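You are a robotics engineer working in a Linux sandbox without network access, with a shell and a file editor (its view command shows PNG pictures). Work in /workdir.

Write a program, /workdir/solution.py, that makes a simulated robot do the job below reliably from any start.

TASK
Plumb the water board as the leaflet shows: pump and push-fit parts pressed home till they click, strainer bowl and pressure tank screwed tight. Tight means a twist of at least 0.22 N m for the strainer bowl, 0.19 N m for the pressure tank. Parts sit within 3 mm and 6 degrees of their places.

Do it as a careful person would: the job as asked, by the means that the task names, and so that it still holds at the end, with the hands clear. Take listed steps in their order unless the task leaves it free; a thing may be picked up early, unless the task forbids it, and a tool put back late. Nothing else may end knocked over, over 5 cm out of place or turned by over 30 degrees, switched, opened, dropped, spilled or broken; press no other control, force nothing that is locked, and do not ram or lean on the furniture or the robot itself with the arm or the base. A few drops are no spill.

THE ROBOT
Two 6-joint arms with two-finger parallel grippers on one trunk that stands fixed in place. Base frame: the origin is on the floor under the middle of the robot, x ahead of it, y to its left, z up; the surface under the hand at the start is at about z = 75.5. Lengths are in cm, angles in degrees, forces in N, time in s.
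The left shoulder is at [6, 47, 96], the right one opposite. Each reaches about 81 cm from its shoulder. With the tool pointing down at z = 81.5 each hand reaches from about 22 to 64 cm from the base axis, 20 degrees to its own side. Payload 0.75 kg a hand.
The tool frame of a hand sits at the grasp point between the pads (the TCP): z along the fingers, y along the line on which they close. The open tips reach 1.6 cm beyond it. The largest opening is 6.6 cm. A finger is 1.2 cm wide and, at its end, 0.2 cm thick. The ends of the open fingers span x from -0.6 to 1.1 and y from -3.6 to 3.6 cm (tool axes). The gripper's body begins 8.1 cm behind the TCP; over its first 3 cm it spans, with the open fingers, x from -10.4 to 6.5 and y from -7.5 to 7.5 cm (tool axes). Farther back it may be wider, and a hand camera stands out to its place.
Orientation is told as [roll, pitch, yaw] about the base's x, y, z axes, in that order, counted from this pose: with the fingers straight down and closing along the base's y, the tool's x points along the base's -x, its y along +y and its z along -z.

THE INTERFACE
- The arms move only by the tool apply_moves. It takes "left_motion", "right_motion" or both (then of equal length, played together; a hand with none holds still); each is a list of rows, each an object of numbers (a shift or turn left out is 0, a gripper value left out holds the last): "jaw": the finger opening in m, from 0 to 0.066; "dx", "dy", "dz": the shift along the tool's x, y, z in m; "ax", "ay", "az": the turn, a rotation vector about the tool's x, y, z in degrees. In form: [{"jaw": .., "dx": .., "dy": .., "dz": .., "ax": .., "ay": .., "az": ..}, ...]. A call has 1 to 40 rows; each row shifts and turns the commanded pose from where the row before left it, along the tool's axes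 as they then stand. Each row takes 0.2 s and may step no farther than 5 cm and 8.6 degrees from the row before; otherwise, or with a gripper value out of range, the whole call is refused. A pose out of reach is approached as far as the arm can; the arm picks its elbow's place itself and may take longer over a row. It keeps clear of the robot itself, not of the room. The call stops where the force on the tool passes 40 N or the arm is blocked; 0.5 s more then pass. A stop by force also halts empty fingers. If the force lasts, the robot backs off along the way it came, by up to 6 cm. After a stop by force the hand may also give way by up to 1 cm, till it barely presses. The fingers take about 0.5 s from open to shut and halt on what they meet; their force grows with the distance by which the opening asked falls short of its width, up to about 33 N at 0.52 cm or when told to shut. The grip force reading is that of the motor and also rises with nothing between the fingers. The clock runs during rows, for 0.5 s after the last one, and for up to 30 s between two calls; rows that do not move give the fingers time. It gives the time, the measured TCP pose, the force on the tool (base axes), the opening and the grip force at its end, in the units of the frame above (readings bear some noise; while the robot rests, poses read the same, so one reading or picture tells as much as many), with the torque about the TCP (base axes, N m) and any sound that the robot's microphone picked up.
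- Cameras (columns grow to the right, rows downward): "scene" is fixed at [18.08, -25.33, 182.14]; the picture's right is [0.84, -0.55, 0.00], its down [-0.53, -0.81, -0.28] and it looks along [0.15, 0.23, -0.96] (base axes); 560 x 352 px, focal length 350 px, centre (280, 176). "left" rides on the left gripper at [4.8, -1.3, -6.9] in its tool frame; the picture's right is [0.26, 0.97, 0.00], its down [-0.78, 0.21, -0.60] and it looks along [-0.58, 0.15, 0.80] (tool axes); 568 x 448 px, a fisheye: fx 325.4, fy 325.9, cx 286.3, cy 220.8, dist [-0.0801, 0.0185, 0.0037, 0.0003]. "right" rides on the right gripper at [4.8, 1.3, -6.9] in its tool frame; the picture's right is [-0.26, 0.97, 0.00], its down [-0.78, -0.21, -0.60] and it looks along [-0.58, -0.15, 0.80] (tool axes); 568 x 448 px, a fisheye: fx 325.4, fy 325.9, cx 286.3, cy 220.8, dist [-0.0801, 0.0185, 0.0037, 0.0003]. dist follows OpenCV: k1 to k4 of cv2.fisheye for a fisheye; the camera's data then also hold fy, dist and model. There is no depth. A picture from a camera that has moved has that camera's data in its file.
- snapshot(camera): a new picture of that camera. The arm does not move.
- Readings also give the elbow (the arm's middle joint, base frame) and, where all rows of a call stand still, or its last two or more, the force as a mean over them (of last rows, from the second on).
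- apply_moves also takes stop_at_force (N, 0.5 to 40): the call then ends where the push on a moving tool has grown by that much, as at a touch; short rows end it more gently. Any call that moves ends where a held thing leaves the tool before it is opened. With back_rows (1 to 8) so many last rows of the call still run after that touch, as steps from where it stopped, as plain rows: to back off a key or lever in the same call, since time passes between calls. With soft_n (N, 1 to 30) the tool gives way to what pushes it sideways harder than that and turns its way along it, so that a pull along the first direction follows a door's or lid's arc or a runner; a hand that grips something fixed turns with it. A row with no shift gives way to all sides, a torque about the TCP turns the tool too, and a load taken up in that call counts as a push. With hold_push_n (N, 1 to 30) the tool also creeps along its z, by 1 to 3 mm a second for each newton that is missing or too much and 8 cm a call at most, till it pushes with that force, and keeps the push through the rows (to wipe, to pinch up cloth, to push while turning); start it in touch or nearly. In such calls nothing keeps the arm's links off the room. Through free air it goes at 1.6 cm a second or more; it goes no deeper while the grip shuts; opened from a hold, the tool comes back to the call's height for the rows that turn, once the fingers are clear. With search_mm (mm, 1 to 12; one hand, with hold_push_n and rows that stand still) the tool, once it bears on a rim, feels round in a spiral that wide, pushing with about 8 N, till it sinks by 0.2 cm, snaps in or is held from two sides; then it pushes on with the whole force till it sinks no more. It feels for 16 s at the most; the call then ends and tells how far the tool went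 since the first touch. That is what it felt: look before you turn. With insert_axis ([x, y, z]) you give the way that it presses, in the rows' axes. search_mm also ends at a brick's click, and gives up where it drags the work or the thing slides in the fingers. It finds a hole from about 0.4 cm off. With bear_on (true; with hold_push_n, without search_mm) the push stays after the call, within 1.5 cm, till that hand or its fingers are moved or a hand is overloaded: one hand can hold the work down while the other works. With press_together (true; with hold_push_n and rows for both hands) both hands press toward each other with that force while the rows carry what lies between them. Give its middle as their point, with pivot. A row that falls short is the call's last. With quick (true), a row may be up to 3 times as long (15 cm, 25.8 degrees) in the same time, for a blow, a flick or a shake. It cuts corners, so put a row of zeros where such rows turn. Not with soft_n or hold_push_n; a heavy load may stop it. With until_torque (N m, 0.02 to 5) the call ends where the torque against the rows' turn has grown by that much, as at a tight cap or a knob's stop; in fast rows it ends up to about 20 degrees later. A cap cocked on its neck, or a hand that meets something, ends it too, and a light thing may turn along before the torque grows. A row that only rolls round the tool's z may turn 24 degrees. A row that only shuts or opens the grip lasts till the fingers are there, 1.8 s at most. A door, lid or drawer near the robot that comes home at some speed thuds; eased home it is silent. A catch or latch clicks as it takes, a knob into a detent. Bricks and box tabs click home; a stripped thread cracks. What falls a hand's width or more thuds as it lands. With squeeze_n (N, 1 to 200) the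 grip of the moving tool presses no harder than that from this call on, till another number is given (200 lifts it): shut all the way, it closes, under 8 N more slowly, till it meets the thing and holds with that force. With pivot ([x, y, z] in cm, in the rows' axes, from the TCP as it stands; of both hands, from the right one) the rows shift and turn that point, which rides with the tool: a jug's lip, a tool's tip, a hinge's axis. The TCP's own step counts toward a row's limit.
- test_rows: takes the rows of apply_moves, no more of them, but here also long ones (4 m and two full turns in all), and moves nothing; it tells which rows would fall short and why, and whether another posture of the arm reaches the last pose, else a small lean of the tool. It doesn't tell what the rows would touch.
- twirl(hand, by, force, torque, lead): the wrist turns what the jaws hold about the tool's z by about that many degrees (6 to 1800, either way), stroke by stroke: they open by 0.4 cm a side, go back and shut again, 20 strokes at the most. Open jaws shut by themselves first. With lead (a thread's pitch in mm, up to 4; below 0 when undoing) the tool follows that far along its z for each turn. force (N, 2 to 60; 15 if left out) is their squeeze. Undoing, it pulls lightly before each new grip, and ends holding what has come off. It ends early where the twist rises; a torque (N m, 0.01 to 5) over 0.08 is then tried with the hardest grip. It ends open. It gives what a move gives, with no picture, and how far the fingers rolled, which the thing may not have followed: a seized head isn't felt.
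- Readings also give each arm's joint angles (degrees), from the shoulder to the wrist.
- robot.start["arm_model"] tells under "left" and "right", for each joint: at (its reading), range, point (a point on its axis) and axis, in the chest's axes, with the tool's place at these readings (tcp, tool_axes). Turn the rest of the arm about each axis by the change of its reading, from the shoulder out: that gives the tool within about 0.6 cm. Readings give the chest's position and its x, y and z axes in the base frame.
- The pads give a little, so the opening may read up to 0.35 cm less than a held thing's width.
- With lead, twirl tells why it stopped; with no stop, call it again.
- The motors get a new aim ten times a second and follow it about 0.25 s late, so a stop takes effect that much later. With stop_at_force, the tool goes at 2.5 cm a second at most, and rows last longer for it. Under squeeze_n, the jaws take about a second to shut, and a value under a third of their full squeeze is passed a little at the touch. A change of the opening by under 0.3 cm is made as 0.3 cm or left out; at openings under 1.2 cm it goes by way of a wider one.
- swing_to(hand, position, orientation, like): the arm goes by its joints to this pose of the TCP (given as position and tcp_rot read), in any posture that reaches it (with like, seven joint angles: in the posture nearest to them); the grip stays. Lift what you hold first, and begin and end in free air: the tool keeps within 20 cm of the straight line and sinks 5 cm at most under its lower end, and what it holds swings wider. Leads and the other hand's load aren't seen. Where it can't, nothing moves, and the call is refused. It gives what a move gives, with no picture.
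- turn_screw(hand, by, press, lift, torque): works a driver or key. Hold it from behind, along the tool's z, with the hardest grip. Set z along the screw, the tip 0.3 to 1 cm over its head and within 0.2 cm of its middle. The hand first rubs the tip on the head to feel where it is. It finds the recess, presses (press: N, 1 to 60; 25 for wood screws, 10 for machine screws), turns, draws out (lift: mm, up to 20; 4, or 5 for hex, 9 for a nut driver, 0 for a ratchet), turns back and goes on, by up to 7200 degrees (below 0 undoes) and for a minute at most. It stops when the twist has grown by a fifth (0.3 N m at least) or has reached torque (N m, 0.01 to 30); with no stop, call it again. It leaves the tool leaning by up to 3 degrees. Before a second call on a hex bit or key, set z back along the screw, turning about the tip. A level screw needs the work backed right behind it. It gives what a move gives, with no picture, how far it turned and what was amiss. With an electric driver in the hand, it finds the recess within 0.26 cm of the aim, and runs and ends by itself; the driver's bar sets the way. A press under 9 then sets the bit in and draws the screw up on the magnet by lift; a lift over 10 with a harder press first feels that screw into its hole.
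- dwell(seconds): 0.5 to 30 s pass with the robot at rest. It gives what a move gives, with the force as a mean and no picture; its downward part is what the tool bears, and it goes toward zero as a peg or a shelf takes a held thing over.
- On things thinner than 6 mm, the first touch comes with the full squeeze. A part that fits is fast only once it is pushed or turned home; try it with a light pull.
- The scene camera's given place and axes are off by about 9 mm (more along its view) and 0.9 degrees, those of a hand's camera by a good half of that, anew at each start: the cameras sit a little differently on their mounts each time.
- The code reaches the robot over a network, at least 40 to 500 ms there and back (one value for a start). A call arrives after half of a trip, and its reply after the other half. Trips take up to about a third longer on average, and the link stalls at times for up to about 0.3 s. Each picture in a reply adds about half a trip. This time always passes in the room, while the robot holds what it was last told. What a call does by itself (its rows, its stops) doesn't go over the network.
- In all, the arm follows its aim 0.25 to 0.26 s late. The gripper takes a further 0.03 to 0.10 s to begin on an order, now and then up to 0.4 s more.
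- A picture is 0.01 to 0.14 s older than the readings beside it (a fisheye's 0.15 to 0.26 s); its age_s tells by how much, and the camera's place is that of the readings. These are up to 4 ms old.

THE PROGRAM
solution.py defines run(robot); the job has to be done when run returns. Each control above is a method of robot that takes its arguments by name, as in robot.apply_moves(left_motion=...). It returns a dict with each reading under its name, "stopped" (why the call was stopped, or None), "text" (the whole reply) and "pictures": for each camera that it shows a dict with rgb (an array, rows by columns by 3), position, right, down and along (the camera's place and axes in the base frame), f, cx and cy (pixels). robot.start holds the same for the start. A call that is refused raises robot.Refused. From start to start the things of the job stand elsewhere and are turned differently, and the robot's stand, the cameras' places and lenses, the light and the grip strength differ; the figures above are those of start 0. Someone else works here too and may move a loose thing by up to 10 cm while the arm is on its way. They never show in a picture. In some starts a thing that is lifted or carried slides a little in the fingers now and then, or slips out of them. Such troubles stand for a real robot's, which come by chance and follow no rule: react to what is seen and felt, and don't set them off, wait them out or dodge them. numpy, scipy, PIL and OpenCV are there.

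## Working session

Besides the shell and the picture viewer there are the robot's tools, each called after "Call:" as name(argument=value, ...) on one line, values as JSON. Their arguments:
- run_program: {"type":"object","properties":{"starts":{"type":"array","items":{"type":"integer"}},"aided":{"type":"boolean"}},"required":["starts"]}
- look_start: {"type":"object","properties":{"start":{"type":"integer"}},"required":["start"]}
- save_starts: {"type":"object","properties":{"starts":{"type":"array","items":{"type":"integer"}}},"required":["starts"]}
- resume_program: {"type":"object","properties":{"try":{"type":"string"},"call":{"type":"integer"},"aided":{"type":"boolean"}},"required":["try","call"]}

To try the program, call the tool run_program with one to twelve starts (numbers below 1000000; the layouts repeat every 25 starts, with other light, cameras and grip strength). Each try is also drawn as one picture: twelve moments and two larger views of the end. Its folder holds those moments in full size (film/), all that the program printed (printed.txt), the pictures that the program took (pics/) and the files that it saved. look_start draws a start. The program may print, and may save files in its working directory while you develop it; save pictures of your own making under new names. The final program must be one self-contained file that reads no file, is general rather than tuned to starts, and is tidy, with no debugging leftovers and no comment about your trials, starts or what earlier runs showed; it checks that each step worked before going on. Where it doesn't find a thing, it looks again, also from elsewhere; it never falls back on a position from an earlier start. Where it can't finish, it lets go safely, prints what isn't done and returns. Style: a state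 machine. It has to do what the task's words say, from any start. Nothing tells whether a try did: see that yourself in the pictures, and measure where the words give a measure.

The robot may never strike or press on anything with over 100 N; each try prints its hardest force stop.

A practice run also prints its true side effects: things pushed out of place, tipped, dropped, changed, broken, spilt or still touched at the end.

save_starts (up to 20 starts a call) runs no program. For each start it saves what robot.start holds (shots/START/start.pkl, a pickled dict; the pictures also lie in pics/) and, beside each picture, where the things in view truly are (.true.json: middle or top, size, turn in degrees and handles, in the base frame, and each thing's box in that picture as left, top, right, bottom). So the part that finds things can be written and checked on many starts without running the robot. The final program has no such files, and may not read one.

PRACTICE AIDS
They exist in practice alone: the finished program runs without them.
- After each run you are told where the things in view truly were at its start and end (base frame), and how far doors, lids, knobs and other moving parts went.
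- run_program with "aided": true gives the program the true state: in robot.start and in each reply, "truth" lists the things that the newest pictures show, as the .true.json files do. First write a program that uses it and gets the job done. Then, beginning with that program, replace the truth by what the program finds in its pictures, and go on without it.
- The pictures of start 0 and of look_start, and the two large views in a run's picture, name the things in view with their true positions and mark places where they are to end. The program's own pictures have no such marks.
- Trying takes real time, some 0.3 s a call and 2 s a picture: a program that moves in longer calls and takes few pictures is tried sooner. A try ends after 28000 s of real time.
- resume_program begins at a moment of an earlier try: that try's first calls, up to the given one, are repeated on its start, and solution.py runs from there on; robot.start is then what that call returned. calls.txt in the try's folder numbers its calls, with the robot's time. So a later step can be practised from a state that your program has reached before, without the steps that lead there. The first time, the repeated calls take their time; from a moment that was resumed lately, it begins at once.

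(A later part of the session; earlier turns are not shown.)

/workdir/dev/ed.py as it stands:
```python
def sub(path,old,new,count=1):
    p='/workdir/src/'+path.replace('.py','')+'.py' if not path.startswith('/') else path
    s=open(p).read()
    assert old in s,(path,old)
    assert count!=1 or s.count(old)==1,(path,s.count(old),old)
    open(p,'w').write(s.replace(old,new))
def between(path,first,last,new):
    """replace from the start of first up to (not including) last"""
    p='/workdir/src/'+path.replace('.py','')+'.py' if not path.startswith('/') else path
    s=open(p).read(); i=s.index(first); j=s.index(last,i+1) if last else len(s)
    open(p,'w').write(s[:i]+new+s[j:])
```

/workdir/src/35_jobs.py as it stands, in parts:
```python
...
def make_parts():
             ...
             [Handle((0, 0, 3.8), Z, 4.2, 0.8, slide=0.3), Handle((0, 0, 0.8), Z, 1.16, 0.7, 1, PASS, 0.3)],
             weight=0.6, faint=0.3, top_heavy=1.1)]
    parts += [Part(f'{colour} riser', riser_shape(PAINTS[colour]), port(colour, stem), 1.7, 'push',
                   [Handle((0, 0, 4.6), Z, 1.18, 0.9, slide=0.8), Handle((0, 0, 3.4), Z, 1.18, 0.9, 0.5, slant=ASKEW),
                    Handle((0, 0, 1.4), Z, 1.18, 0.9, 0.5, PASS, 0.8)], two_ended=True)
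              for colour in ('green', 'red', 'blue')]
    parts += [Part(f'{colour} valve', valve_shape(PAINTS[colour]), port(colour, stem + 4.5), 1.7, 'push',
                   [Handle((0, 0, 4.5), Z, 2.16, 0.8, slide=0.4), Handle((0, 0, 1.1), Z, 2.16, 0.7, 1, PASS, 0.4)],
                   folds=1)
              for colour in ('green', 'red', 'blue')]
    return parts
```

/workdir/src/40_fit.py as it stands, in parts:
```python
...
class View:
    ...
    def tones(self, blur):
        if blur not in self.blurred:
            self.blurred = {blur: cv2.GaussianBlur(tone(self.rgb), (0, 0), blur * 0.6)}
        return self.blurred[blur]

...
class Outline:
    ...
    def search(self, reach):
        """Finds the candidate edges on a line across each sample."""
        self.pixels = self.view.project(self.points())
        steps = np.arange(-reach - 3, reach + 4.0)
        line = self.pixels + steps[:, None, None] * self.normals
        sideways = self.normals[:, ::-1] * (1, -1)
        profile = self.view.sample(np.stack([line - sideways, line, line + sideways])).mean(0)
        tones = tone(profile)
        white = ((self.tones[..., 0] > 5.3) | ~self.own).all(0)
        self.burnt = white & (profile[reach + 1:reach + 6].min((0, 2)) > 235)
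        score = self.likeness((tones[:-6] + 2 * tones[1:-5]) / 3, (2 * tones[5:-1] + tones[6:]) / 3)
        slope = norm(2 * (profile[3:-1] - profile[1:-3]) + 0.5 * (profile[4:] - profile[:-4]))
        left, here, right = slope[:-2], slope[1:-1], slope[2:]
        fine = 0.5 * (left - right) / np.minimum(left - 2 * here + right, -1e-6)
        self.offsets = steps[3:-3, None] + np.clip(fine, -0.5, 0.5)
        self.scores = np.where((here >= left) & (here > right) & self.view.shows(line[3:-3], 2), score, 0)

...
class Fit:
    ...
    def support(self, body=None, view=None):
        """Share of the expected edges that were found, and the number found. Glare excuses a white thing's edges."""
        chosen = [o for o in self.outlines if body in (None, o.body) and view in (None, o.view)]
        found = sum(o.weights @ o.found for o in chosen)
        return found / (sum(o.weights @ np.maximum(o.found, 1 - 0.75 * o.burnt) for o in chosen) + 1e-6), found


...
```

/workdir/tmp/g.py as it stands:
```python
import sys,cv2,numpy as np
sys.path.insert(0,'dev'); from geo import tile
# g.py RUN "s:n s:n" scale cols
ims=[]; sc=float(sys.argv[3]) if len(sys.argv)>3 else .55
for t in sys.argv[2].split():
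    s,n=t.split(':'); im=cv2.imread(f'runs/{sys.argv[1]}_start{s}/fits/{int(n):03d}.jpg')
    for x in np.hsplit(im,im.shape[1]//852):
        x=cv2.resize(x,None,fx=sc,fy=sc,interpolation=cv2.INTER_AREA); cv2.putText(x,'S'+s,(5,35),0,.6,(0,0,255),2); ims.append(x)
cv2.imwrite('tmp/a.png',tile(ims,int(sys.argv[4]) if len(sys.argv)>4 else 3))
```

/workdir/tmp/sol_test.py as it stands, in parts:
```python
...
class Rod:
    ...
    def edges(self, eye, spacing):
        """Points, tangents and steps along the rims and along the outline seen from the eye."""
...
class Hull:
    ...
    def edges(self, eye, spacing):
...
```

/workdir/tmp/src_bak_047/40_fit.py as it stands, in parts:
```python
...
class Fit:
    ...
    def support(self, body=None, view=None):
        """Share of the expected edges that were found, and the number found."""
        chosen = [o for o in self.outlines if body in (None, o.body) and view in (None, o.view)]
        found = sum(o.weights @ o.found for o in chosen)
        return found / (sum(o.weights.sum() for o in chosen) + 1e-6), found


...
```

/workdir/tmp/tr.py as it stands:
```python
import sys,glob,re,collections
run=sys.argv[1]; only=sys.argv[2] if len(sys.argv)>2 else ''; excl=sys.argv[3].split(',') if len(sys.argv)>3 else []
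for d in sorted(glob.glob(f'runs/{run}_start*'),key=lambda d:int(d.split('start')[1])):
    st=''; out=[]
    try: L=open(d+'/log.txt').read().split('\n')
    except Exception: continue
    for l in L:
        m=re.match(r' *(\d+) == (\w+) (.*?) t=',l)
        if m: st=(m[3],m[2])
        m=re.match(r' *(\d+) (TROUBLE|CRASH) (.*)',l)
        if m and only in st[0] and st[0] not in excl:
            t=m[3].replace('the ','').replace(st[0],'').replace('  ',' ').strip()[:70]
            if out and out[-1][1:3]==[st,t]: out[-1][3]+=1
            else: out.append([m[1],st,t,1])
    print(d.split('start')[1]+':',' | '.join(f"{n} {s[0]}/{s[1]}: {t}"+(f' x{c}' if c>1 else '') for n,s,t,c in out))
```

```bash
cd /workdir; sed -n 330,620p src/70_job.py
```

```text
    def dip(self):
        """Tries the part at its seat's mouth.

        After a miss it aims a little to the side on which the part went down, and later farther round each time.
        """
        arm, part, rig, count = self.arm, self.part, self.rig, max(self.dips - 2, 0)
        lowest = np.clip(part.pose[:2, 2], -0.07, 0.07) * (self.dips > 0)
        self.draw_out()
        if self.dips == DIPS:
            raise Trouble(f'the {part.name} does not go in')
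        self.hover(part.depth + 1.1, twice=self.dips > 0 or part.broad)
        self.dips += 1
        self.beside = lowest + 0.09 * np.sqrt(count) * turn(Z, 137.5 * count + 90 * part.setbacks)[:2, 0]
        mouth, arc = self.over(part.depth), unit(arm.arc(part.position))
        rig.line(arm, shift(-0.55 * arc) @ mouth, 0.08)
        rig.settle(arm, shift(-0.4 * arc) @ mouth, self.foot, arc)
        self.show(f'over {self.dips}')
        rig.sink(arm, self.foot, self.height() - part.depth + 0.2)
        self.show('touch')
        return self.enter

    def enter(self):
        """Leans on the part till all its lower end is in the seat's mouth. A broad one may tip in the fingers."""
        arm, part = self.arm, self.part
        for force in (3, 6, 6):
            self.rig.bear(arm, self.over(self.height() - 0.1), force, self.foot)
            self.show('dipped')
            if self.has_clicked():
                return self.press
            if norm(self.aside()) > 0.6:
                break
            if part.broad and self.height() < part.depth - part.sink:
                seen = self.measure(0.5)
                self.show('seen')
                if not seen and self.dips < 3 or angle(part.pose[:3, 2], Z) > 4:
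                    break
            if carry(part.pose, part.sole)[:, 2].max() < self.seat[2, 3] + part.depth - part.sink:
                return {'push': self.press, 'set': self.settle_in, 'screw': self.start_thread}[part.joint]
        return self.dip

    def show(self, tag):
        trace(tag, h=self.height(), xy=self.aside(), tilt=offset(self.seat, self.part.pose)[:3], F=self.arm.force,
              T=self.arm.torque, w=self.arm.width, s=self.rig.heard)

    # -- fixing it

    def pushes(self):
        """Forces and tilts to try in turn: ever harder, then rocking a part that may be wedged, then hardest."""
        for force in (9, 16, 22, 28):
            yield force, np.eye(4)
        centre = self.seat[:3, 3] + self.part.depth / 2 * Z
        for way in (0, 180, 90, 270, 45, 225):
            tilt = turn_about(centre, turn(Z, way)[:3, 0], 2 if self.part.broad else 3.5)
            yield from ((6, tilt), (27, tilt))
        for force in (6, 35, 42, 50):
            yield force, np.eye(4)

    def press(self):
        """Pushes till the part clicks. After a force stop only a brisk push gets farther."""
        arm, part, rig, halted = self.arm, self.part, self.rig, False
        part.entered = False
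        rig.park(rig.other(arm))
        for force, tilt in self.pushes():
            if self.has_clicked() or self.height() < -0.8 or norm(self.aside()) > 0.8:
                break
            try:
                rig.bear(arm, tilt @ self.over(min(self.height() - 0.1, 0.3)), force, self.foot,
                         1.0 if halted and force > 30 else 0.15)
            except Halted:
                halted = True
                trace('halted')
            self.show(f'F{force}')
        rig.bear(arm, arm.tool, 0, self.foot, 0.4)
        if not self.has_clicked():
            raise Trouble(f'the {part.name} did not click')
        return self.done

    def drop(self):
        """Centres a ring just over its neck, where the fingers can't follow, and lets it fall."""
        for height in (1.2, 0.6):
            self.hover(self.part.depth + height)
        self.rig.settle(self.arm, self.over(self.part.depth), self.foot, tries=7)
        self.show('in')
        return self.release

    def settle_in(self):
        """Lowers a part that only rests in its seat. One that has tipped on the rim would topple if let go."""
        self.rig.creep(self.arm, self.over(0.1), self.foot, -Z, 0.4)
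        self.show('in')
        self.measure(0.6, twice=self.dips > 1)
        self.show('seen in')
        return self.release if self.is_in() else self.dip

    def release(self):
        """Lets go, and looks whether the part lies in its seat."""
        arm, part = self.arm, self.part
        self.let_go(arm)
        share = self.eyes.spot_seated(part, self.eyes.both_views(arm), self.seat)
        self.show('rests')
        if share < part.faint:
            raise Lost(f'the {part.name} does not lie in its seat')
        return self.judge

    def judge(self):
        """Goes on with a part that was seen lying free in its seat, or askew on it."""
        if self.is_in():
            return self.regrip if self.part.joint in ('push', 'screw') else self.done
        self.part.leans = True
        return self.again

    def swing_to(self, spin, **options):
        """Turns the hand round the seat's axis to the spin, which counts from the grip's own."""
        arm, centre = self.arm, self.seat[:3, 3]
        spins = np.linspace(self.spin(), spin, int(abs(spin - self.spin()) / 8) + 2)[1:]
        hold = shift(0, 0, arm.tool[2, 3] - self.hold[2, 3]) @ self.hold if arm.load else self.hold
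        self.rig.move(arm, arm.solve(turn_about(centre, Z, spins) @ hold), **options)

    def spin(self):
        middle = sum(self.swing) / 2
        return middle + wrap(heading((self.arm.tool @ inverse(self.hold))[:3, 0]) - middle)

    def stroke(self, spin, pace):
        """Turns the part towards the spin; tells whether its twist stopped the hand."""
        start = self.spin()
        try:
            self.swing_to(spin, pace=pace, push=3, until_torque=TWIST)
            return False
        except Twisted:
            return True
        finally:
            self.part.turned += start - self.spin()
            self.show(f'turned {self.part.turned:.0f}')

    def start_thread(self):
        """Turns the part in a little, and tries with a light pull whether its thread has caught."""
        arm, part, rig = self.arm, self.part, self.rig
        rig.park(rig.other(arm))
        self.hold = self.over(0.4)
        self.swing = self.planner.swing_range(arm, self.hold, self.seat[:3, 3])
        trace('swing', *map(int, self.swing))
        part.entered = True
        self.stroke(max(self.swing[0], -120), 0.6)
        before = self.height()
        rig.bear(arm, arm.tool, -np.clip(0.8 / arm.softness(part.position, Z), 4, 9), self.foot)
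        self.show('pulled')
        if self.height() - before < 0.3:
            return self.screw
        part.entered, part.turned = False, 0
        self.draw_out()
        rig.line(arm, shift(0, 0, part.depth + 1.3 - self.height()) @ arm.tool, 0.1)
        self.swing_to(0)
        return self.dip

    def screw(self):
        """Turns the part stroke by stroke, till it stops the hand and proves tight."""
        part, proofs, limit = self.part, 0, self.part.turned + 2000
        idle = 0.1 + 0.4 * norm(self.hold[:2, 2])
        while proofs < (1 if part.turned > THREAD else 3):
            if part.turned > limit:
                raise Trouble(f'the {part.name} does not get tight')
            if self.spin() - self.swing[0] < 25:
                self.wind_back()
            late = part.turned + self.spin() - self.swing[0] > THREAD
            stopped = self.stroke(self.swing[0], 0.5 if late else 1.0)
            if not stopped and not late:
                idle = max(idle, self.arm.torque[2])
            proofs = proofs + 1 if stopped and self.is_tight(idle) else 0
        return self.done

    def is_tight(self, idle):
        """Turns on in short steps with a new grip; tells whether the twist rises well over that of idle turning."""
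        self.wind_back(max(self.swing[0] + 30 - self.spin(), 5))
        for _ in range(4):
            self.swing_to(self.spin() - 7, pace=0.4, push=3)
            self.part.turned += 7
            self.show(f'tried {idle:.2f}')
            if self.arm.torque[2] > idle + TWIST:
                return True
        return False

    def wind_back(self, by=360):
        """Opens the fingers, turns them back and takes hold again."""
        arm, part, rig = self.arm, self.part, self.rig
        rig.bear(arm, arm.tool, 0, self.foot, 0.3)
        arm.load, part.pose = None, shift(0, 0, 0.4) @ self.seat
        rig.grip(arm, min(arm.handle.diameter + 1.1, OPEN))
        spin = min(self.spin() + by, self.swing[1])
        self.swing_to(spin, pace=2.5 if self.hold[2, 2] < -0.97 else 1.0)
        rig.settle(arm, turn_about(self.seat[:3, 3], Z, spin) @ self.hold, within=0.12, tries=2)
        rig.grip(arm, *part.pinch)
        if not part.holds(arm.width, arm.handle):
            raise Lost(f'the {part.name} has left its thread')
        arm.load, arm.grip = part, inverse(part.pose) @ arm.tool

    def regrip(self):
        """Takes a new hold of a part that stands in its seat's mouth or on its thread."""
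        part = self.part
        part.pose = shift(0, 0, np.clip(self.height(), 0, part.depth)) @ self.seat
        part.entered, part.leans = True, False
        costs = {arm: self.planner.pick_costs(arm, part, part.pose, part.grips) + fixing
                 for arm, fixing in Outlook(self.planner, part).fixing.items()}
        arm = min(costs, key=lambda arm: costs[arm].min())
        index = costs[arm].argmin()
        if np.isinf(costs[arm][index]):
            raise NoWay(f'the {part.name} is out of reach in its seat')
        self.take(arm, part.grips.poses[index], part.grips.handles[index])
        self.beside = self.aside()
        return self.start_thread if part.joint == 'screw' else self.press

    def done(self):
        self.part.fitted, self.part.pose = True, self.seat
        if self.arm.load:
            self.let_go(self.arm)
        return self.choose

    # -- setbacks and the end

    def holding(self):
        """The arm that still has the part between its fingers, if any."""
        for arm in self.rig.arms:
            if arm.load:
                self.rig.grip(arm, *self.part.pinch)
                if self.part.holds(arm.width, arm.handle):
                    return arm
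                arm.load = None
        return None

    def withdraw(self, arm):
        """Frees an empty hand that may be touching something."""
        if self.rig.room(arm) < 1.5:
            with contextlib.suppress(Trouble):
                self.let_go(arm)

    def recover(self):
        """Goes on with the part if it is still in hand; else frees the hands and looks for it."""
        part, rig = self.part, self.rig
        if self.has_clicked() and not part.fitted:
            return self.done
        part.entered &= not isinstance(self.trouble, Lost)
        holder = None if part.entered or part.fitted else self.holding()
        for arm in rig.arms:
            arm.trim = np.zeros(6)
            if arm is not holder:
                arm.load = None
                self.withdraw(arm)
                with contextlib.suppress(NoWay):
                    rig.park(arm)
        if not holder:
            return self.choose if part.fitted or part.entered else self.locate
        self.arm = holder
        if self.is_at_seat() and -0.8 < self.height() < part.depth - part.sink and part.setbacks % 3:
            return self.look_again
        return self.lift if rig.room(holder) < 2 else self.inspect

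    def look_again(self):
        """Measures a part that is part way in. One that is stuck deep in its socket gets a new grip there."""
        part = self.part
        if self.measure(0.8, twice=True) and self.is_in() and part.joint == 'push' and self.height() < part.depth / 2:
            part.entered = True
            self.let_go(self.arm)
            return self.regrip
        return self.enter

    def finish(self):
        """Lays down what is still in hand, and takes the hands away."""
        part = self.part
        with contextlib.suppress(Trouble):
            self.arm = None if part.entered or part.fitted else self.holding()
            if self.arm:
                self.lift()
                way = self.planner.resting_place(self.arm, self.arm.grip, self.arm.width, Outlook(self.planner, part))
                self.lay(way.place if way.kind else self.source)
        for arm in self.rig.arms:
            if not arm.load or part.entered:
                self.withdraw(arm)
        for arm in sorted(self.rig.arms, key=lambda arm: arm is self.arm):
            with contextlib.suppress(Trouble):
                self.rig.park(arm)


def run(robot):
    job = Job(robot)
    state = job.survey
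    while state:
        state = job.step(state)
    waiting = [part.name for part in job.parts if not part.fitted]
    print(f"Not done: {', '.join(waiting)} ({job.trouble})." if waiting else 'The water board is plumbed.')
```

```bash
cd /workdir; time python3 tmp/us5.py 051_start309 42 1 19 "green valve" "homes(p,*job.stands)[0]" 2>&1 | tail -8; cat tmp/f3.py | head -30; python3 tmp/tr.py 051 | cut -c1-200 | head -60
```

```text
rrrrrrrrrrlllllllll
[('pump', array([ 34.9, -36.1,  77.3])), ('ring', array([43.8, 33.1, 77.3])), ('screen', array([31.5, 15.2, 76. ])), ('bowl', array([36.8, 36.6, 78.9])), ('short link', array([ 54.1, -22.2,  76.9])), ('long link', array([ 66.3, -18.4,  75. ])), ('tank', array([ 75.5, -30.5,  76.8])), ('stop', array([46.5, 44.8, 74.9])), ('gauge', array([45.3, 21.6, 76.4])), ('green riser', array([51.5, 32.7, 79.1])), ('red riser', array([51.5, 37.9, 79.1])), ('blue riser', array([51.6, 27.5, 79.1])), ('red valve', array([58.9, 27.4, 80.4]))]
[59.75 38.05 76.17] 0.0 -> [59.04 37.79 79.83] 0.39 87 0.37 True
[59.55 37.55 76.17] 0.0 -> [58.95 37.83 79.98] 0.39 87 0.37 True
[59.33 37.9  76.27] 0.0 -> [58.97 37.8  79.95] 0.38 85 0.36 True
import sys; sys.path.insert(0,'tmp')
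from us5 import *
job=load('051_start309',42); p=[p for p in job.parts if p.name=='green valve'][0]
views=survey_views(job,'runs/051_start309',1,19); known=[b for b in job.rig.bodies if b is not p and b.pose is not None]; sv=Survey(views,known)
p.pose=homes(p,*job.stands)[0]; vs=[copy.copy(v) for v in sv.nearest(p,4)]
f=Fit(vs,[p],{p:stiffness((.3,.3,10),.3)}|dict.fromkeys(vs,CAMERA),known,spreads=(8,4,2.5,1.5))
for o in f.outlines:
    m=o.found<.3; px=o.view.sample(o.pixels[None])[0]
    white=((o.tones[...,0]>5.3)|~o.own).all(0)
    print(o.weights.sum().round(),o.weights@m,o.weights@(m&white),o.weights@(m&o.burnt),o.weights@(m&(px.min(1)>235)),np.unique(o.tones[...,0][o.own&m].round(2)))
300: 
301: 
302: 44 pump/pick: is not in its place
303: 
304: 
305: 130 screen/align: left arm stopped in row 6 (left hand): held thing left tool; commanded | 156 screen/pick: fingers met something at
306: 164 bowl/pick: is not in its place | 292 short link/press: did not click | 359 tank/pick: is not in its place
307: 
308: 
309: 521 gauge/pick: has not been seen | 702 green valve/pick: has not been seen
321: 303 screen/dip: does not go in | 385 bowl/start_thread: left arm stopped in row 9 (left hand): force on tool passed its limit  | 692 gauge/pick: is not in its place
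323: 69 pump/enter: right arm stopped in row 2 (right hand): force on tool passed its limi | 421 stop/pick: fingers met something at x4
real	0m5.845s
user	0m5.512s
sys	0m0.275s
```

View /workdir/tmp/a.png

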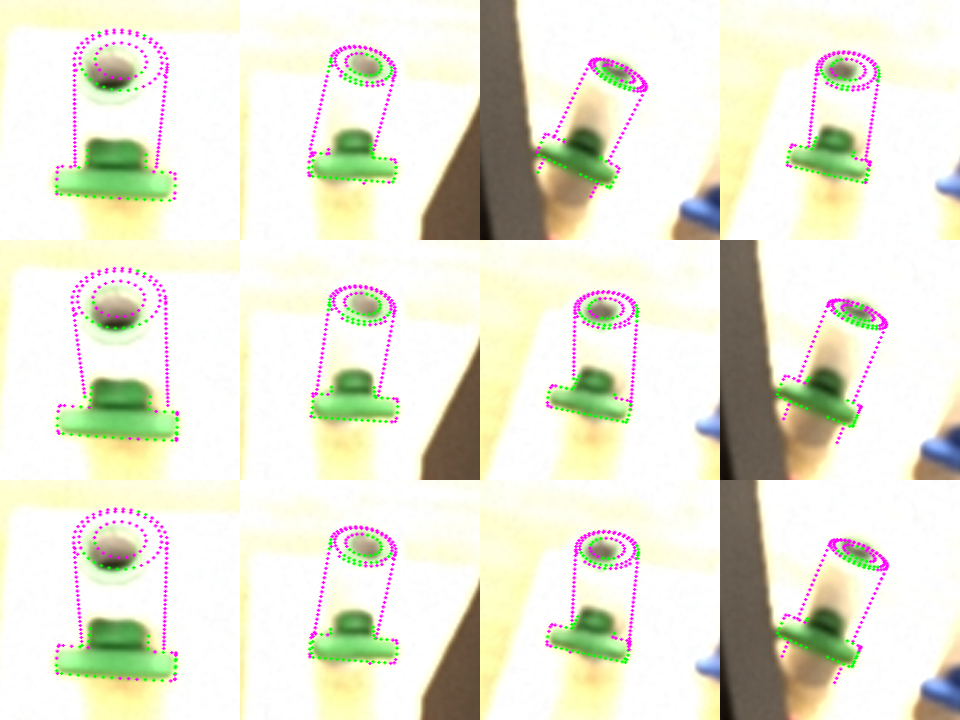

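```bash
cd /workdir; python3 - <<'E'
import sys; sys.path.insert(0,'dev')
from ed import *
sub('40_fit','''        white = ((self.tones[..., 0] > 5.3) | ~self.own).all(0)
        self.burnt = white & (profile[reach + 1:reach + 6].min((0, 2)) > 235)
''','')
sub('40_fit','''and the number found. Glare excuses a white thing's edges."""''','''and the number found."""''')
sub('40_fit','''        return found / (sum(o.weights @ np.maximum(o.found, 1 - 0.75 * o.burnt) for o in chosen) + 1e-6), found''','''        return found / (sum(o.weights.sum() for o in chosen) + 1e-6), found''')
sub('35_jobs','''                   folds=1)
              for colour''','''                   folds=1, faint=0.3)
              for colour''')
E
diff tmp/src_bak_047/40_fit.py src/40_fit.py; cat tmp/us4.py | head -30; python3 tmp/w.py 051 323 395 470 2>/dev/null | cut -c1-220 | head -70
```

```text
import sys; sys.path.insert(0,'tmp')
from us import *
for s in map(int,sys.argv[1:]):
    job,views=pickle.load(open(f'tmp/sv/{s}.pkl','rb')); job.look_round=lambda:views; job.rounds=1; t=time.process_time()
    old={p.name:p.pose for p in job.parts}; job.survey()
    print(s,[(p.name,None if p.pose is None else round(norm(p.middle-carry(old[p.name],p.shape.middle)),1)) for p in job.parts if p.pose is None or norm(p.middle-carry(old[p.name],p.shape.middle))>.2],f'{time.process_time()-t:.0f}s',flush=True)
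395 turned 1003 h=.41 [-.11 .06] t0.4,-.5 F-8,-11,2 Tz0.21 w=5.46
398 settle miss=[.09 -.01 .02] tilt=.32 str=-.2,1.5,-.5,.4,.3,-.3 tri=-.0,-.0,.2,.5,-.3,-.3
400 turned 1069 h=.33 [-.10 .01] t-.5,-.4 F9,9,4 Tz-.48 w=5.48
403 settle miss=[.07 .17 .80] tilt=.66 str=.0,-2.0,.1,-.1,-.0,-.2 tri=-.0,-.0,.2,.5,-.3,-.3
404 settle miss=[.06 .17 .67] tilt=.59 str=.2,-1.7,-.4,-.2,.4,-.2 tri=.0,-.2,.2,.4,-.2,-.3
407 tried .36 h=.31 [.27 -.07] t-1.2,-1.1 F-14,-13,6 Tz1.24 w=5.46
407 == done tank
409 == choose tank
409 == pick stop
409 take left h(0, 0, .55) d1.65 u2 r1.0 at=[58.49 22.50 74.90] tilt=90.02
412 spot .86 n=29 ste=-.0,.0,-.2,-.0,.0,-.2 pic=103 err=[.77 .16 -.23] tilt 90.0/90
414 spot .84 n=38 ste=-.0,.0,.1,-.1,.0,.1 pic=104 err=[.71 .17 -.17] tilt 90.1/90
414 settle miss=[.21 .09 -1.21] tilt=.48 str=-.2,1.3,-.0,-.3,-.6,.7 tri=.0,-.0,-.1,-.2,-.0,-.1
415 settle miss=[.05 .14 -.10] tilt=.38 str=-.2,1.3,-.2,.0,-.3,.2 tri=-.0,.0,-.1,-.2,-.1,-.1
421 TROUBLE fingers met something at stop
421 == recover stop
428 == locate stop
438 located [58.46 22.44 74.90]
438 == pick stop
438 take left h(0, 0, .55) d1.28 u1 r0.0 at=[58.46 22.44 74.90] tilt=90.03
440 spot .86 n=33 ste=.0,-.0,-.5,-.1,-.0,-.1 pic=105 err=[.72 .07 -.08] tilt 90.0/90
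442 spot .94 n=50 ste=-.0,.0,-.5,-.0,.0,-.0 pic=106 err=[.70 .07 -.08] tilt 90.1/90
442 settle miss=[.22 -.21 -.74] tilt=.85 str=-.1,1.6,-.9,.6,.3,-.7 tri=.0,.0,.0,.0,.0,.0
443 settle miss=[.13 -.10 -.02] tilt=.31 str=-.1,1.4,-.5,.2,.2,-.3 tri=-.0,.1,-.1,.1,-.0,-.1
447 TROUBLE fingers met something at stop
447 == recover stop
450 == locate stop
460 located [58.47 22.50 74.90]
460 == pick stop
460 take left h(0, 0, .55) d1.99 u2 r0.1 at=[58.47 22.50 74.90] tilt=90.02
462 spot .89 n=36 ste=-.0,.0,.3,-.1,-.0,-.1 pic=107 err=[.67 .12 -.08] tilt 90.0/90
464 spot .89 n=47 ste=-.0,.0,.0,.1,-.0,-.0 pic=108 err=[.73 .10 -.08] tilt 90.1/90
464 settle miss=[.36 .01 -.61] tilt=.10 str=-.2,1.3,-.5,.1,-.1,-.1 tri=.0,.0,.0,.0,.0,.0
465 settle miss=[.12 .04 .02] tilt=.15 str=-.2,1.3,-.4,-.1,-.2,-.2 tri=-.0,.0,-.1,-.0,.0,-.0
469 TROUBLE fingers met something at stop
469 == recover stop
```

```bash
cd /workdir; python3 tmp/w.py 051 323 469 560 "settle" 2>/dev/null | cut -c1-200 | head -50; python3 tmp/g.py 051 "323:103 323:104 323:105 323:106 323:107 323:108" 1 3
```

```text
469 creep mark=0 miss=[.05 .12 -.50] F-17,9,12 lag=.80
469 TROUBLE fingers met something at stop
469 == recover stop
472 == locate stop
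482 located [58.45 22.44 74.90]
482 == pick stop
482 take left h(0, 0, .55) d1.18 u1 r0.4 at=[58.45 22.44 74.90] tilt=89.98
484 spot .90 n=36 ste=-.0,.0,-.6,.0,.1,-.2 pic=109 err=[.76 .13 -.24] tilt 90.0/90
486 spot .92 n=45 ste=-.1,.1,-.3,-.1,.0,.1 pic=110 err=[.71 .15 -.13] tilt 90.1/90
488 creep mark=2.81 miss=[.06 .01 -.02] F-11,6,4 lag=.79
489 creep mark=1.91 miss=[-.13 .06 -.11] F-12,6,2 lag=.79
490 creep mark=1.02 miss=[.08 -.04 .04] F-12,5,5 lag=.79
491 creep mark=.06 miss=[.07 .01 -.52] F-22,10,14 lag=.79
491 TROUBLE fingers met something at stop
491 == recover stop
494 == locate stop
504 located [58.15 22.86 74.90]
504 == pick stop
504 take left h(0, 0, .55) d1.18 u1 r0.0 at=[58.15 22.86 74.90] tilt=90.02
506 spot .78 n=34 ste=-.0,.0,-.4,-.1,.1,-.2 pic=111 err=[.66 .19 -.18] tilt 90.1/90
508 spot .79 n=43 ste=-.1,.1,-.2,-.0,-.0,.0 pic=112 err=[.65 .17 -.14] tilt 90.1/90
510 creep mark=1.78 miss=[-.05 .01 -.10] F-11,6,3 lag=1.07
511 creep mark=.88 miss=[.06 -.02 .05] F-13,6,5 lag=1.07
512 creep mark=0 miss=[-.01 -.09 -.10] F-17,8,7 lag=1.07
513 gripped miss=[-.15 .07 -.02 -.11 .06 .06] width=1.05 wanted=1.18 lean=96.57 tilt=7.10 q=26.3,53.9,61.3,-2.7,60.5,69.5
513 == lift stop
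514 == inspect stop
515 spot .77 n=21 ste=.3,-.3,.6,.1,.1,-.1 pic=113 err=[.64 .27 -.28] tilt 89.7/90
515 way pass 16.55 lean=96.05 w=1.05
515 == hand_over stop
517 spot .80 n=24 ste=.4,.6,.5,-.0,.0,.1 pic=114 err=[.78 -.06 -.11] tilt 71.8/72
517 take right h(0, 0, 2.85) d1.8 u0 r0 at=[37.33 -1.44 100.82] tilt=71.84
520 spot .82 n=29 ste=.3,.1,-.3,-.1,.4,.1 pic=115 err=[.61 .36 -.02] tilt 72.1/72
522 spot .85 n=34 ste=.1,.1,-.0,.0,-.0,.1 pic=116 err=[.63 .33 -.02] tilt 72.1/72
525 creep mark=1.70 miss=[.04 .10 .05] F-10,-8,-1 lag=.60
526 creep mark=.85 miss=[-.01 .08 .09] F-10,-9,-0 lag=.60
527 creep mark=0 miss=[.08 .02 .03] F-11,-9,-1 lag=.60
529 gripped miss=[-.04 .02 -.07 .07 .04 -.04] width=1.66 wanted=1.80 lean=30.00 tilt=60.76 q=37.9,21.1,89.0,66.8,58.4,8.7
532 == inspect stop
533 spot .94 n=43 ste=-.4,-.7,-.7,.1,.1,-.2 pic=117 err=[.70 .26 -.07] tilt 71.2/72
533 way fix 2.87 lean=28.94 w=1.66
533 == align stop
537 anchor .71 n=167 pic=118
537 anchor .85 n=182 pic=119
537 spot .82 n=52 ste=.5,-2.3,.0,-.1,-.0,.1 pic=120 err=[.58 .20 .21] tilt 1.9/1
537 == dip stop
540 anchor .74 n=139 pic=121
540 anchor .82 n=171 pic=122
540 spot .85 n=57 ste=-.5,.7,.0,.0,-.0,-.0 pic=123 err=[.69 .12 .14] tilt 1.1/4
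541 over 1 h=2.27 [.13 .12] t0.3,.2 F4,2,3 Tz0.07 w=1.66
```

View /workdir/tmp/a.png

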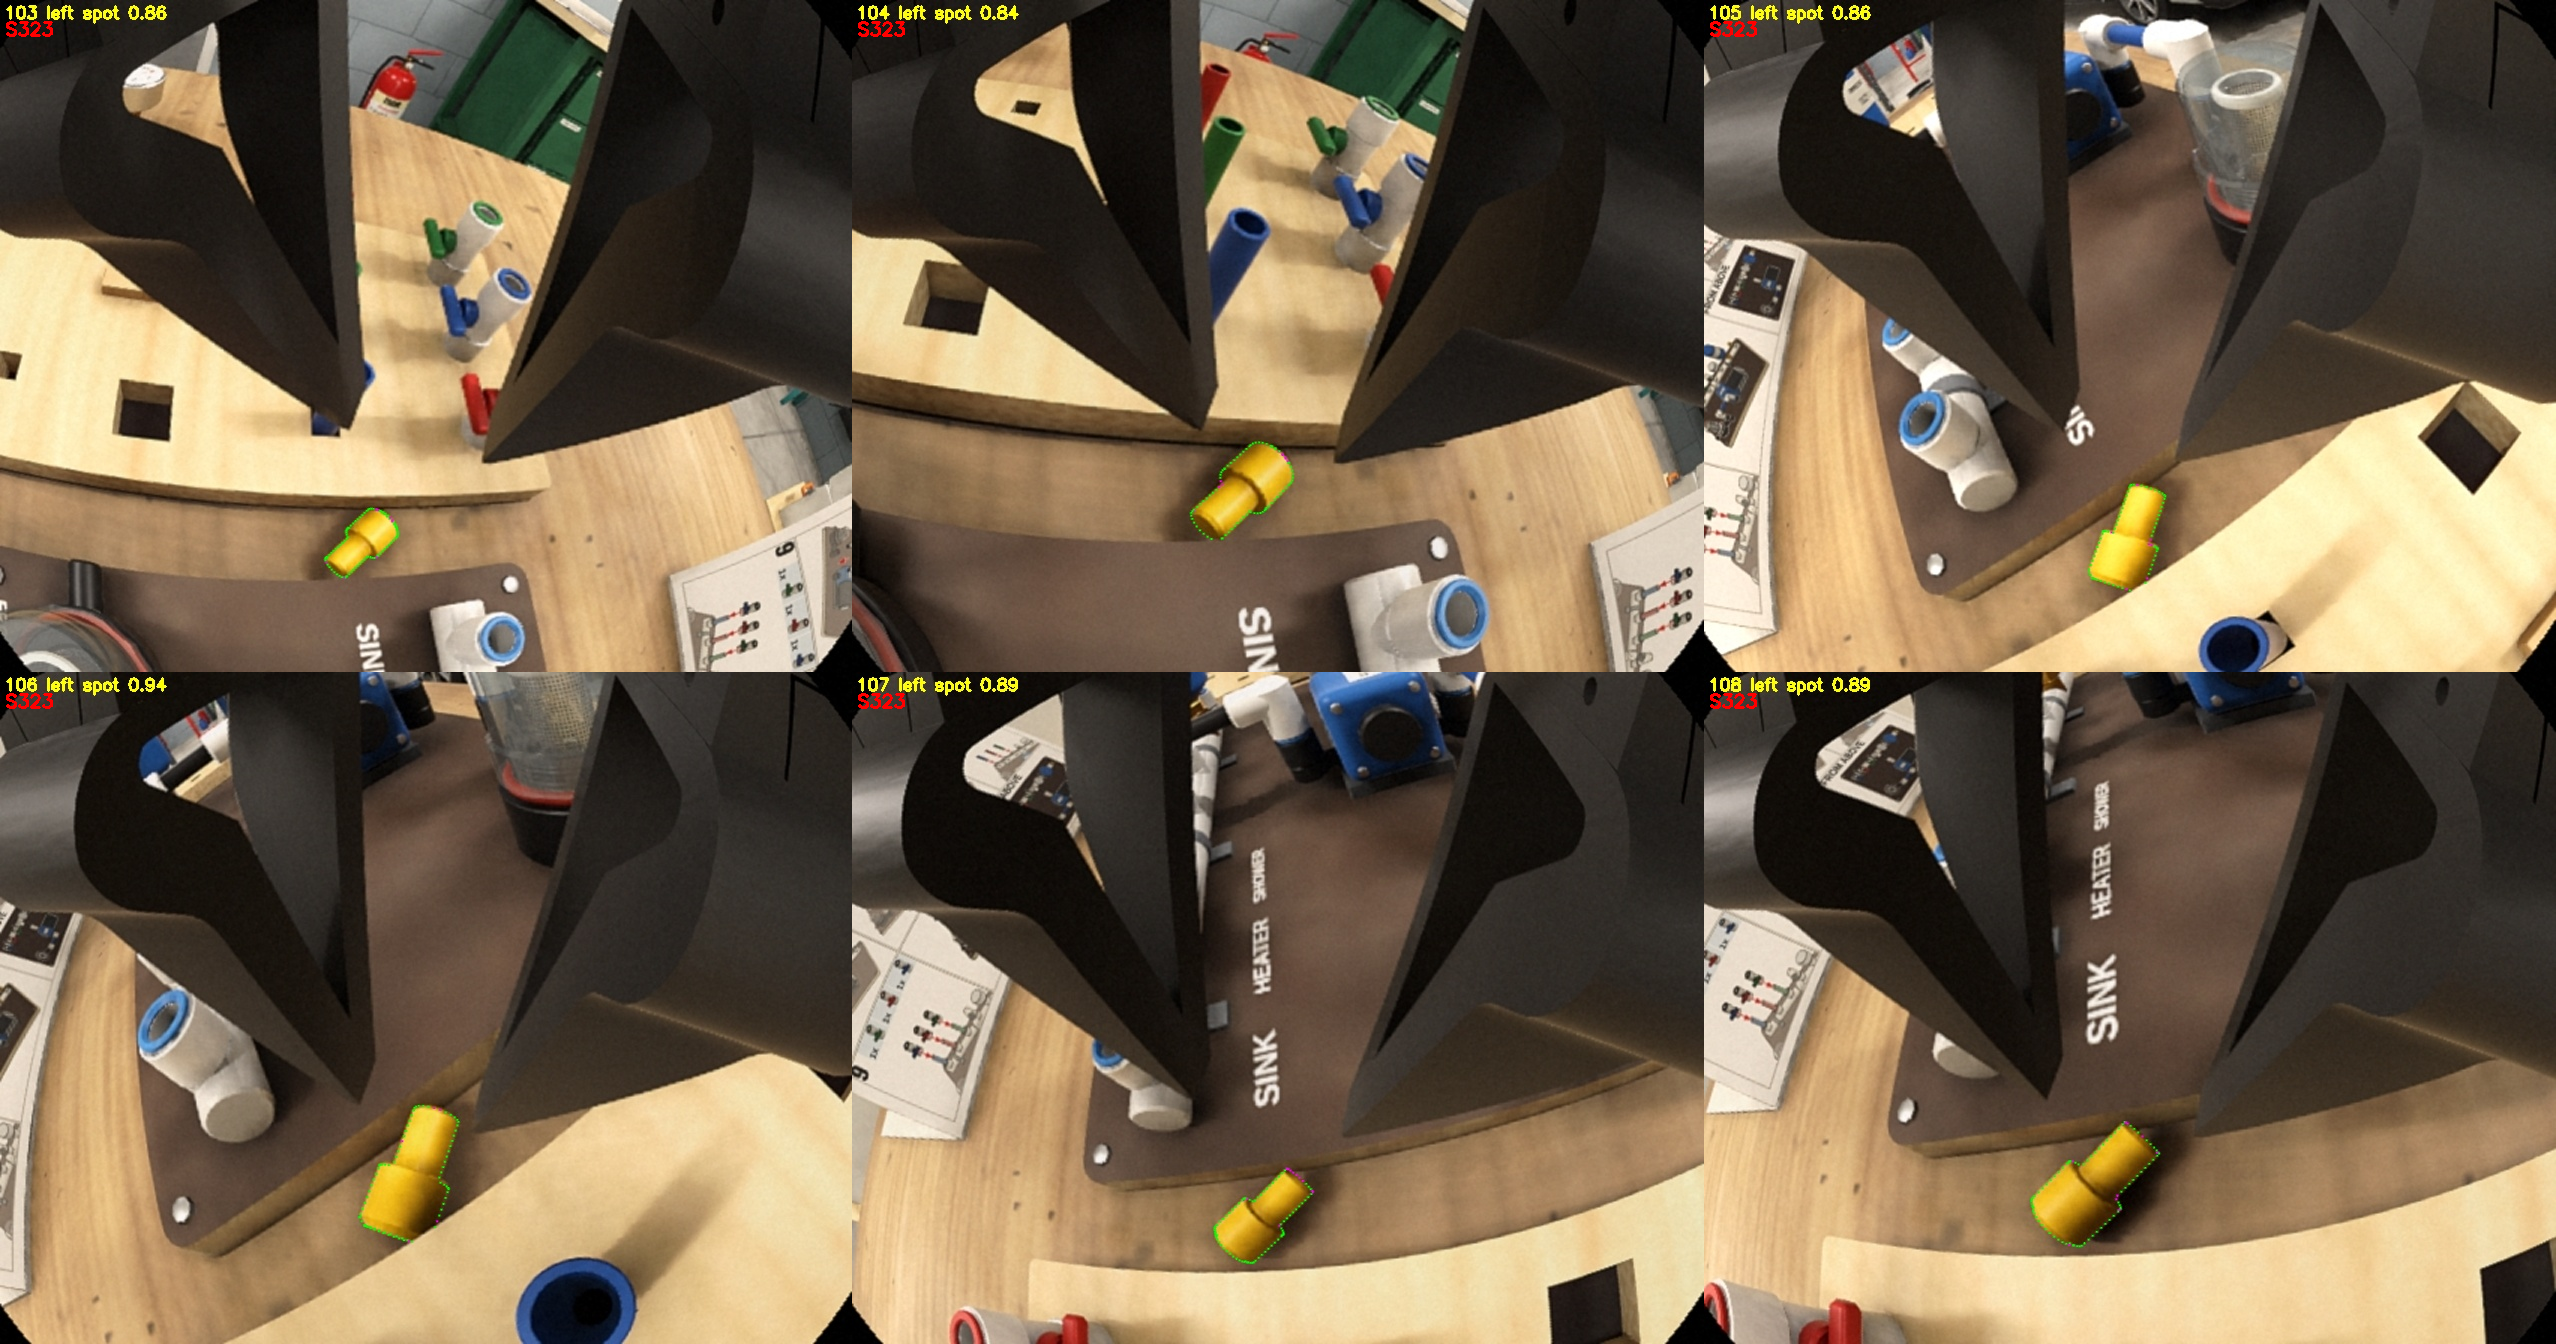

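```bash
cd /workdir; grep -n -i "stop" runs/051_start323/printed.txt | cut -c1-200 | head -12; cat src/55_rig.py
```

```text
# ---------------------------------------------------------------- moving among things

HOME = np.array([10, -25, 115, 0, 70, 0], float)
TRUNK = np.array([15.0, 82.0])           # the upper front edge of the robot's body: x and z


class Trouble(Exception):
    """A step can't go on as planned."""


class Halted(Trouble):
    """The robot has cut a move short."""


class NoWay(Trouble):
    """There is no clear way to a place."""


class Twisted(Halted):
    """A turning hand has met the torque at which it was to stop."""


def ball_gaps(balls, others):
    """The smallest gap between each set of balls and one other set."""
    gaps = cdist(balls[..., :3].reshape(-1, 3), others[:, :3]) - others[:, 3]
    return (gaps.min(1).reshape(balls.shape[:-1]) - balls[..., 3]).min(-1)


class Rig:
    """Both arms, the things around them, and the moves that keep clear of those."""

    def __init__(self, robot):
        self.robot = robot
        self.left, self.right = self.arms = [Arm(side, robot.start) for side in ('left', 'right')]
        self.bodies = []
        self.heard = ''

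    def other(self, arm):
        return self.right if arm is self.left else self.left

    # -- clearance

    @contextlib.contextmanager
    def minding(self, space):
        """Keeps the arms out of a space in which things may stand unseen."""
        self.bodies.append(space)
        try:
            yield
        finally:
            self.bodies.remove(space)

    def gaps(self, balls, skip=(), within=3.0):
        """The smallest gap between each set of balls and the trunk, the table or the things on it."""
        flat = balls.reshape(-1, 4)
        trunk = norm(np.maximum(flat[:, [0, 2]] - TRUNK, 0)) - 3.5
        gaps = np.minimum(np.minimum(flat[:, 2] - TABLE, trunk) - flat[:, 3], within)
        for body in self.bodies:
            if body.pose is not None and body not in skip:
                near = np.flatnonzero(norm(flat[:, :3] - body.middle) - flat[:, 3] < body.shape.reach + gaps)
                if len(near):
                    gaps[near] = body.distance(flat[near, :3], gaps[near] + flat[near, 3]) - flat[near, 3]
        return gaps.reshape(balls.shape[:-1]).min(-1)

    def clearance(self, arm, postures, width, skip=()):
        """The gap between an arm with its load and everything else, at each of a stack of postures."""
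        balls, other = arm.balls(postures, width), self.other(arm)
        if arm.load:
            marks = np.c_[carry(inverse(arm.grip), arm.load.shape.marks), np.zeros(len(arm.load.shape.marks))]
            balls = np.concatenate([balls, placed(arm.forward(postures), marks)], -2)
        gaps = self.gaps(balls, [arm.load, *skip])
        return gaps if other in skip else np.minimum(gaps, ball_gaps(balls, other.balls(other.joints, other.width)))

    def room(self, arm):
        """The same where the arm is now."""
        return self.clearance(arm, arm.joints[None], arm.width)[0]

    # -- calls

    def play(self, arm, rows, **options):
        """Plays the rows; raises Trouble if the robot stops short."""
        for first in range(0, len(rows), 40):
            reply = self.robot.apply_moves(**{f'{arm.side}_motion': rows[first:first + 40]}, **options)
            self.hear(arm, reply)
            if any('dx' in row for row in rows) and any('out of reach' in key for key in reply):
                arm.guess_aim()
                raise Halted(f'the {arm.side} arm fell short')

    def hear(self, arm, reply):
        self.heard += reply.get('heard') or ''
        for each in self.arms:
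            each.read(reply)
        if reason := reply['stopped']:
            for each in self.arms:
                each.guess_aim()
            raise (Twisted if 'torque' in reason else Halted)(f'the {arm.side} arm {reason}')

    def fix_aim(self, arm):
        """Tells the arm its aim outright if that is in doubt and there is room, as rows only ever shift it."""
        if arm.aim_known and (np.abs(arm.strain) < arm.play + 1.2)[:3].all() or self.room(arm) < 1:
            return
        aim = arm.joints + arm.lag(arm.joints)
        tool = arm.nominal(aim)
        angles = Rotation.from_matrix(tool[:3, :3] @ FINGERS_DOWN).as_euler('xyz', degrees=True)
        with contextlib.suppress(self.robot.Refused):
            reply = self.robot.swing_to(hand=arm.side, position=tool[:3, 3].tolist(), orientation=angles.tolist(),
                                        like=np.insert(arm.joints, 2, 0).tolist())
            self.hear(arm, reply)
            arm.aim, arm.aim_known = aim, True

    def move(self, arm, postures, pace=1.0, jaw=None, push=0, **options):
        """Moves through the postures, leading each joint by what its friction holds back, and pushing down so hard."""
        aims, here, lead = [], arm.joints, np.clip(arm.strain, -arm.play, arm.play)
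        for posture in postures:
            extra = arm.give(posture, -push * Z, arm.nominal(posture)[:3, 3])
            way = posture - here + extra
            wanted = np.where(np.abs(way) > 0.03, arm.play * np.sign(way), lead)
            if pace < 0.5 and np.abs(wanted - lead).max() > 0.6:
                aims.append(here + arm.lag(here) + 0.15 * lead + 0.85 * wanted)
            aims.append(posture + arm.lag(posture) + wanted + extra)
            here, lead = posture, wanted
        rows, before = arm.rows_to(aims, pace), arm.joints
        if jaw is not None:
            rows[max(len(rows) // 2, len(rows) - 4)]['jaw'] = jaw / 100
        self.play(arm, rows + [{}] * (pace > 0.1), **options, **({'quick': True} if pace > 1 else {}))
        return np.sign(lead) * ((arm.joints - before) * np.sign(lead) > 0.15)

    def line(self, arm, goal, pace=0.2):
        """Moves the tool straight to the goal."""
        start, step = arm.tool, offset(arm.tool, goal)
        count = int(np.ceil(max(norm(step[3:]) / 2.5, norm(step[:3]) / 8, 0.1)))
        postures = arm.solve(np.array([nudged(start, step * (k + 1) / count) for k in range(count)]))
        if arm.slack(postures).min() < -4:
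            raise NoWay('a straight move is out of reach')
        self.move(arm, postures, pace)

    def nudge(self, arm, goal, point, axis, pace=0.08):
        """One small step that brings a point of the hand to where the goal has it; tells which joints slid.

        The shoulder is slow to reverse, so it keeps its way where a slight tilt or a slight miss
        along the axis allows it.
        """
        at = carry(arm.tool, point)
        miss = np.r_[offset(arm.tool, goal)[:3], carry(goal, point) - at]
        weights = np.zeros((6, 6))
        weights[:3, :3] = np.eye(3) / 0.6
        weights[3:, 3:] = np.eye(3) / 0.03 - np.outer(axis, axis) * (1 / 0.03 - 1 / 0.12)
        matrix, options = weights @ arm.jacobian(arm.joints, at), []
        for free in ([0, 1, 2, 3, 4, 5], [0, 2, 3, 4, 5]):
            step = np.zeros(6)
            step[free] = np.linalg.lstsq(np.vstack([matrix[:, free], np.eye(len(free)) / 3]),
                                         np.r_[weights @ miss, np.zeros(len(free))], rcond=None)[0]
            options.append((norm(matrix @ step - weights @ miss) ** 2 + 5 * (step[1] * arm.strain[1] < 0), step))
        return self.move(arm, [arm.joints + min(options, key=lambda option: option[0])[1]], pace)

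    def settle(self, arm, goal, point=PAD, axis=Z, within=0.06, tries=5):
        """Nudges the hand in free air till the point is at its goal, above all across the axis."""
        for _ in range(tries):
            miss = carry(goal, point) - carry(arm.tool, point)
            trace('settle', miss=miss, tilt=apart(arm.tool, goal)[1], strain=arm.strain, trim=arm.trim)
            if norm(np.cross(miss, axis)) < within and abs(miss @ axis) < 0.25 and apart(arm.tool, goal)[1] < 1.2:
                return
            slid = self.nudge(arm, goal, point, axis)
            miss = carry(goal, point) - carry(arm.tool, point)
            if norm(miss - 0.5 * max(miss[2], 0) * Z) > 1.1:
                raise Trouble(f'something is in the way of the {arm.side} arm')
            arm.learn(slid)

    def creep(self, arm, goal, point, axis, stride, pace=0.08):
        """Advances along the axis to the goal in short steps that keep the course; False if something is in the way."""
        def left():
            return (carry(goal, point) - carry(arm.tool, point)) @ axis

        mark, lag = left(), max(6 * arm.softness(carry(arm.tool, point), axis), 0.25)
        while left() > 0.15:
            mark = max(mark - stride if mark > 1.3 * stride else min(mark - 0.15, 0), left() - max(stride, 1.2 * lag))
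            slid = self.nudge(arm, shift(-mark * axis) @ goal, point, axis, pace)
            trace('creep', mark=mark, miss=carry(shift(-mark * axis) @ goal, point) - carry(arm.tool, point), F=arm.force, lag=lag)
            if left() > mark + lag or (axis[2] < -0.9 and arm.force[2] > 11 and left() > mark + 0.1):
                return False
            if left() < mark + 0.15:
                arm.learn(slid)
        return True

    def sink(self, arm, point, by):
        """Lowers a point of the hand by so much, or till it touches.

        Only the shoulder moves: the other joints would do so in jerks.
        """
        level, aim = carry(arm.tool, point)[2] - by, arm.aim - arm.strain
        aim[1] += arm.play[1]
        while arm.strain[1] < arm.play[1] + 0.6 and (at := carry(arm.tool, point))[2] > level:
            aim = aim + SHOULDER * min((level - at[2]) / arm.arc(at)[2] + 0.05, 0.3)
            self.play(arm, arm.rows_to([aim], 0.08) + [{}])
            trace('sink', left=carry(arm.tool, point)[2] - level, strain=arm.strain)

    def grip(self, arm, jaw, squeeze=200):
        """Works the fingers, and waits till they are at rest."""
        for _ in range(8):
            before = arm.width
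            self.play(arm, [{'jaw': jaw / 100}] + [{}] * (1 if squeeze > 8 else 4), squeeze_n=squeeze)
            if squeeze > 8 or abs(arm.width - before) < 0.04:
                return

    def bear(self, arm, goal, force, point, pace=0.12):
        """Aims at the goal, and so far beyond it that the point of the hand pushes down with the force."""
        posture = arm.solve(goal)
        push = arm.give(posture, -force * Z, carry(goal, point))
        lead = arm.play * np.clip((posture - arm.joints + push) / 0.1, -1, 1)
        self.play(arm, arm.rows_to([posture + arm.lag(posture) + lead + push], pace) + [{}])

    # -- routes

    def travel(self, arm, goal, jaw=None):
        """Goes to the posture by a clear route, after the other arm has made way if need be."""
        other, ends = self.other(arm), arm.joints + np.linspace(0.2, 1, 9)[:, None] * (goal - arm.joints)
        if not other.load and ball_gaps(arm.balls(ends, OPEN), other.balls(other.joints, other.width)).min() < 2:
            self.park(other)
        self.go(arm, goal, jaw)

    def go(self, arm, goal, jaw=None):
        """Takes a roomy route if there is one, by way of the arm's home if need be; else a narrow one slowly."""
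        self.fix_aim(arm)
        width, brisk = max(arm.width, jaw or 0), 1.0 if not arm.load else 0.4 if arm.handle.use == SHIFT else 0.8
        for margin, pace in ((2.5, brisk), (1.5, 0.45), (0.7, 0.25)):
            for stops in ([arm.joints, goal], [arm.joints, HOME, goal]):
                legs = [self.route(arm, np.array(ends), width, margin) for ends in zip(stops, stops[1:])]
                if all(leg is not None for leg in legs):
                    self.move(arm, np.vstack(legs), min(pace, brisk), jaw)
                    return self.fix_aim(arm)
        raise NoWay(f'no clear route for the {arm.side} arm')

    @staticmethod
    def waypoints(arm, ends):
        """Postures behind, above and round both ends of a route, and over the way between them."""
        random, lifts = np.random.default_rng(0), np.array([(0, -1, 0, 0, 0.5, 0), (0, -1.5, 1, 0, 0.3, 0)])
        backs = translations(np.outer((3, 6, 10, 16), -Z))
        found = [arm.solve(tool @ backs) for tool in arm.forward(ends)]
        found += [ends + size * lift for size in (4, 8, 14, 22, 32) for lift in lifts]
        found += [ends + random.normal(size=(2, 6)) * 5 + random.uniform(0, 12) * lifts[1] for _ in range(14)]
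        found += [ends.mean(0) + random.normal(size=(12, 6)) * 15 + 35 * lifts[1]]
        found += [arm.solve(shift(0, 0, height) @ arm.forward(np.linspace(*ends, 5)[1:-1])) for height in (6, 11)]
        return np.clip(np.vstack(found), *JOINT_LIMITS)

    def route(self, arm, ends, width, margin):
        """The shortest way between two postures that keeps the margin, except near its ends.

        A load is kept low, so that it doesn't fall far if it slips.
        """
        tips, room = arm.forward(ends)[:, :3, 3], self.clearance(arm, ends, width)

        def clear(postures):
            away = norm(arm.forward(postures)[:, None, :3, 3] - tips)
            wanted = np.minimum((np.minimum(room, 0.6 * margin) - 0.15 + 0.06 * margin * away).min(1), margin)
            return self.clearance(arm, postures, width) >= wanted

        @functools.cache
        def passable(first, last):
            shares = np.linspace(0, 1, int(np.ceil(lengths[first, last] / 2)) + 2)[1:-1, None]
            return clear(nodes[first] + shares * (nodes[last] - nodes[first])).all()

        nodes = self.waypoints(arm, ends)
        nodes = np.vstack([ends, nodes[clear(nodes)]])
        heights = np.maximum(arm.forward(nodes)[:, 2, 3] - max(*tips[:, 2], TABLE + 17), 0) * bool(arm.load)
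        lengths = np.abs(nodes - nodes[:, None]) @ (1.2, 1.2, 0.9, 0.3, 0.4, 0.2) + 2 + heights + heights[:, None]
        for _ in range(150):
            onward, path = dijkstra(lengths, indices=1, return_predecessors=True)[1], [0]
            if onward[0] < 0:
                break
            while path[-1] != 1:
                path.append(onward[path[-1]])
            blocked = next((edge for edge in zip(path, path[1:]) if not passable(*edge)), None)
            if not blocked:
                return nodes[path[1:]]
            lengths[blocked] = lengths[blocked[::-1]] = np.inf
        return None

    @staticmethod
    def is_parked(arm):
        return np.abs(arm.joints - HOME)[:3].max() < 5

    def park(self, arm):
        """Draws the arm up and out of the other's way."""
        if not self.is_parked(arm):
            self.go(arm, HOME)
```

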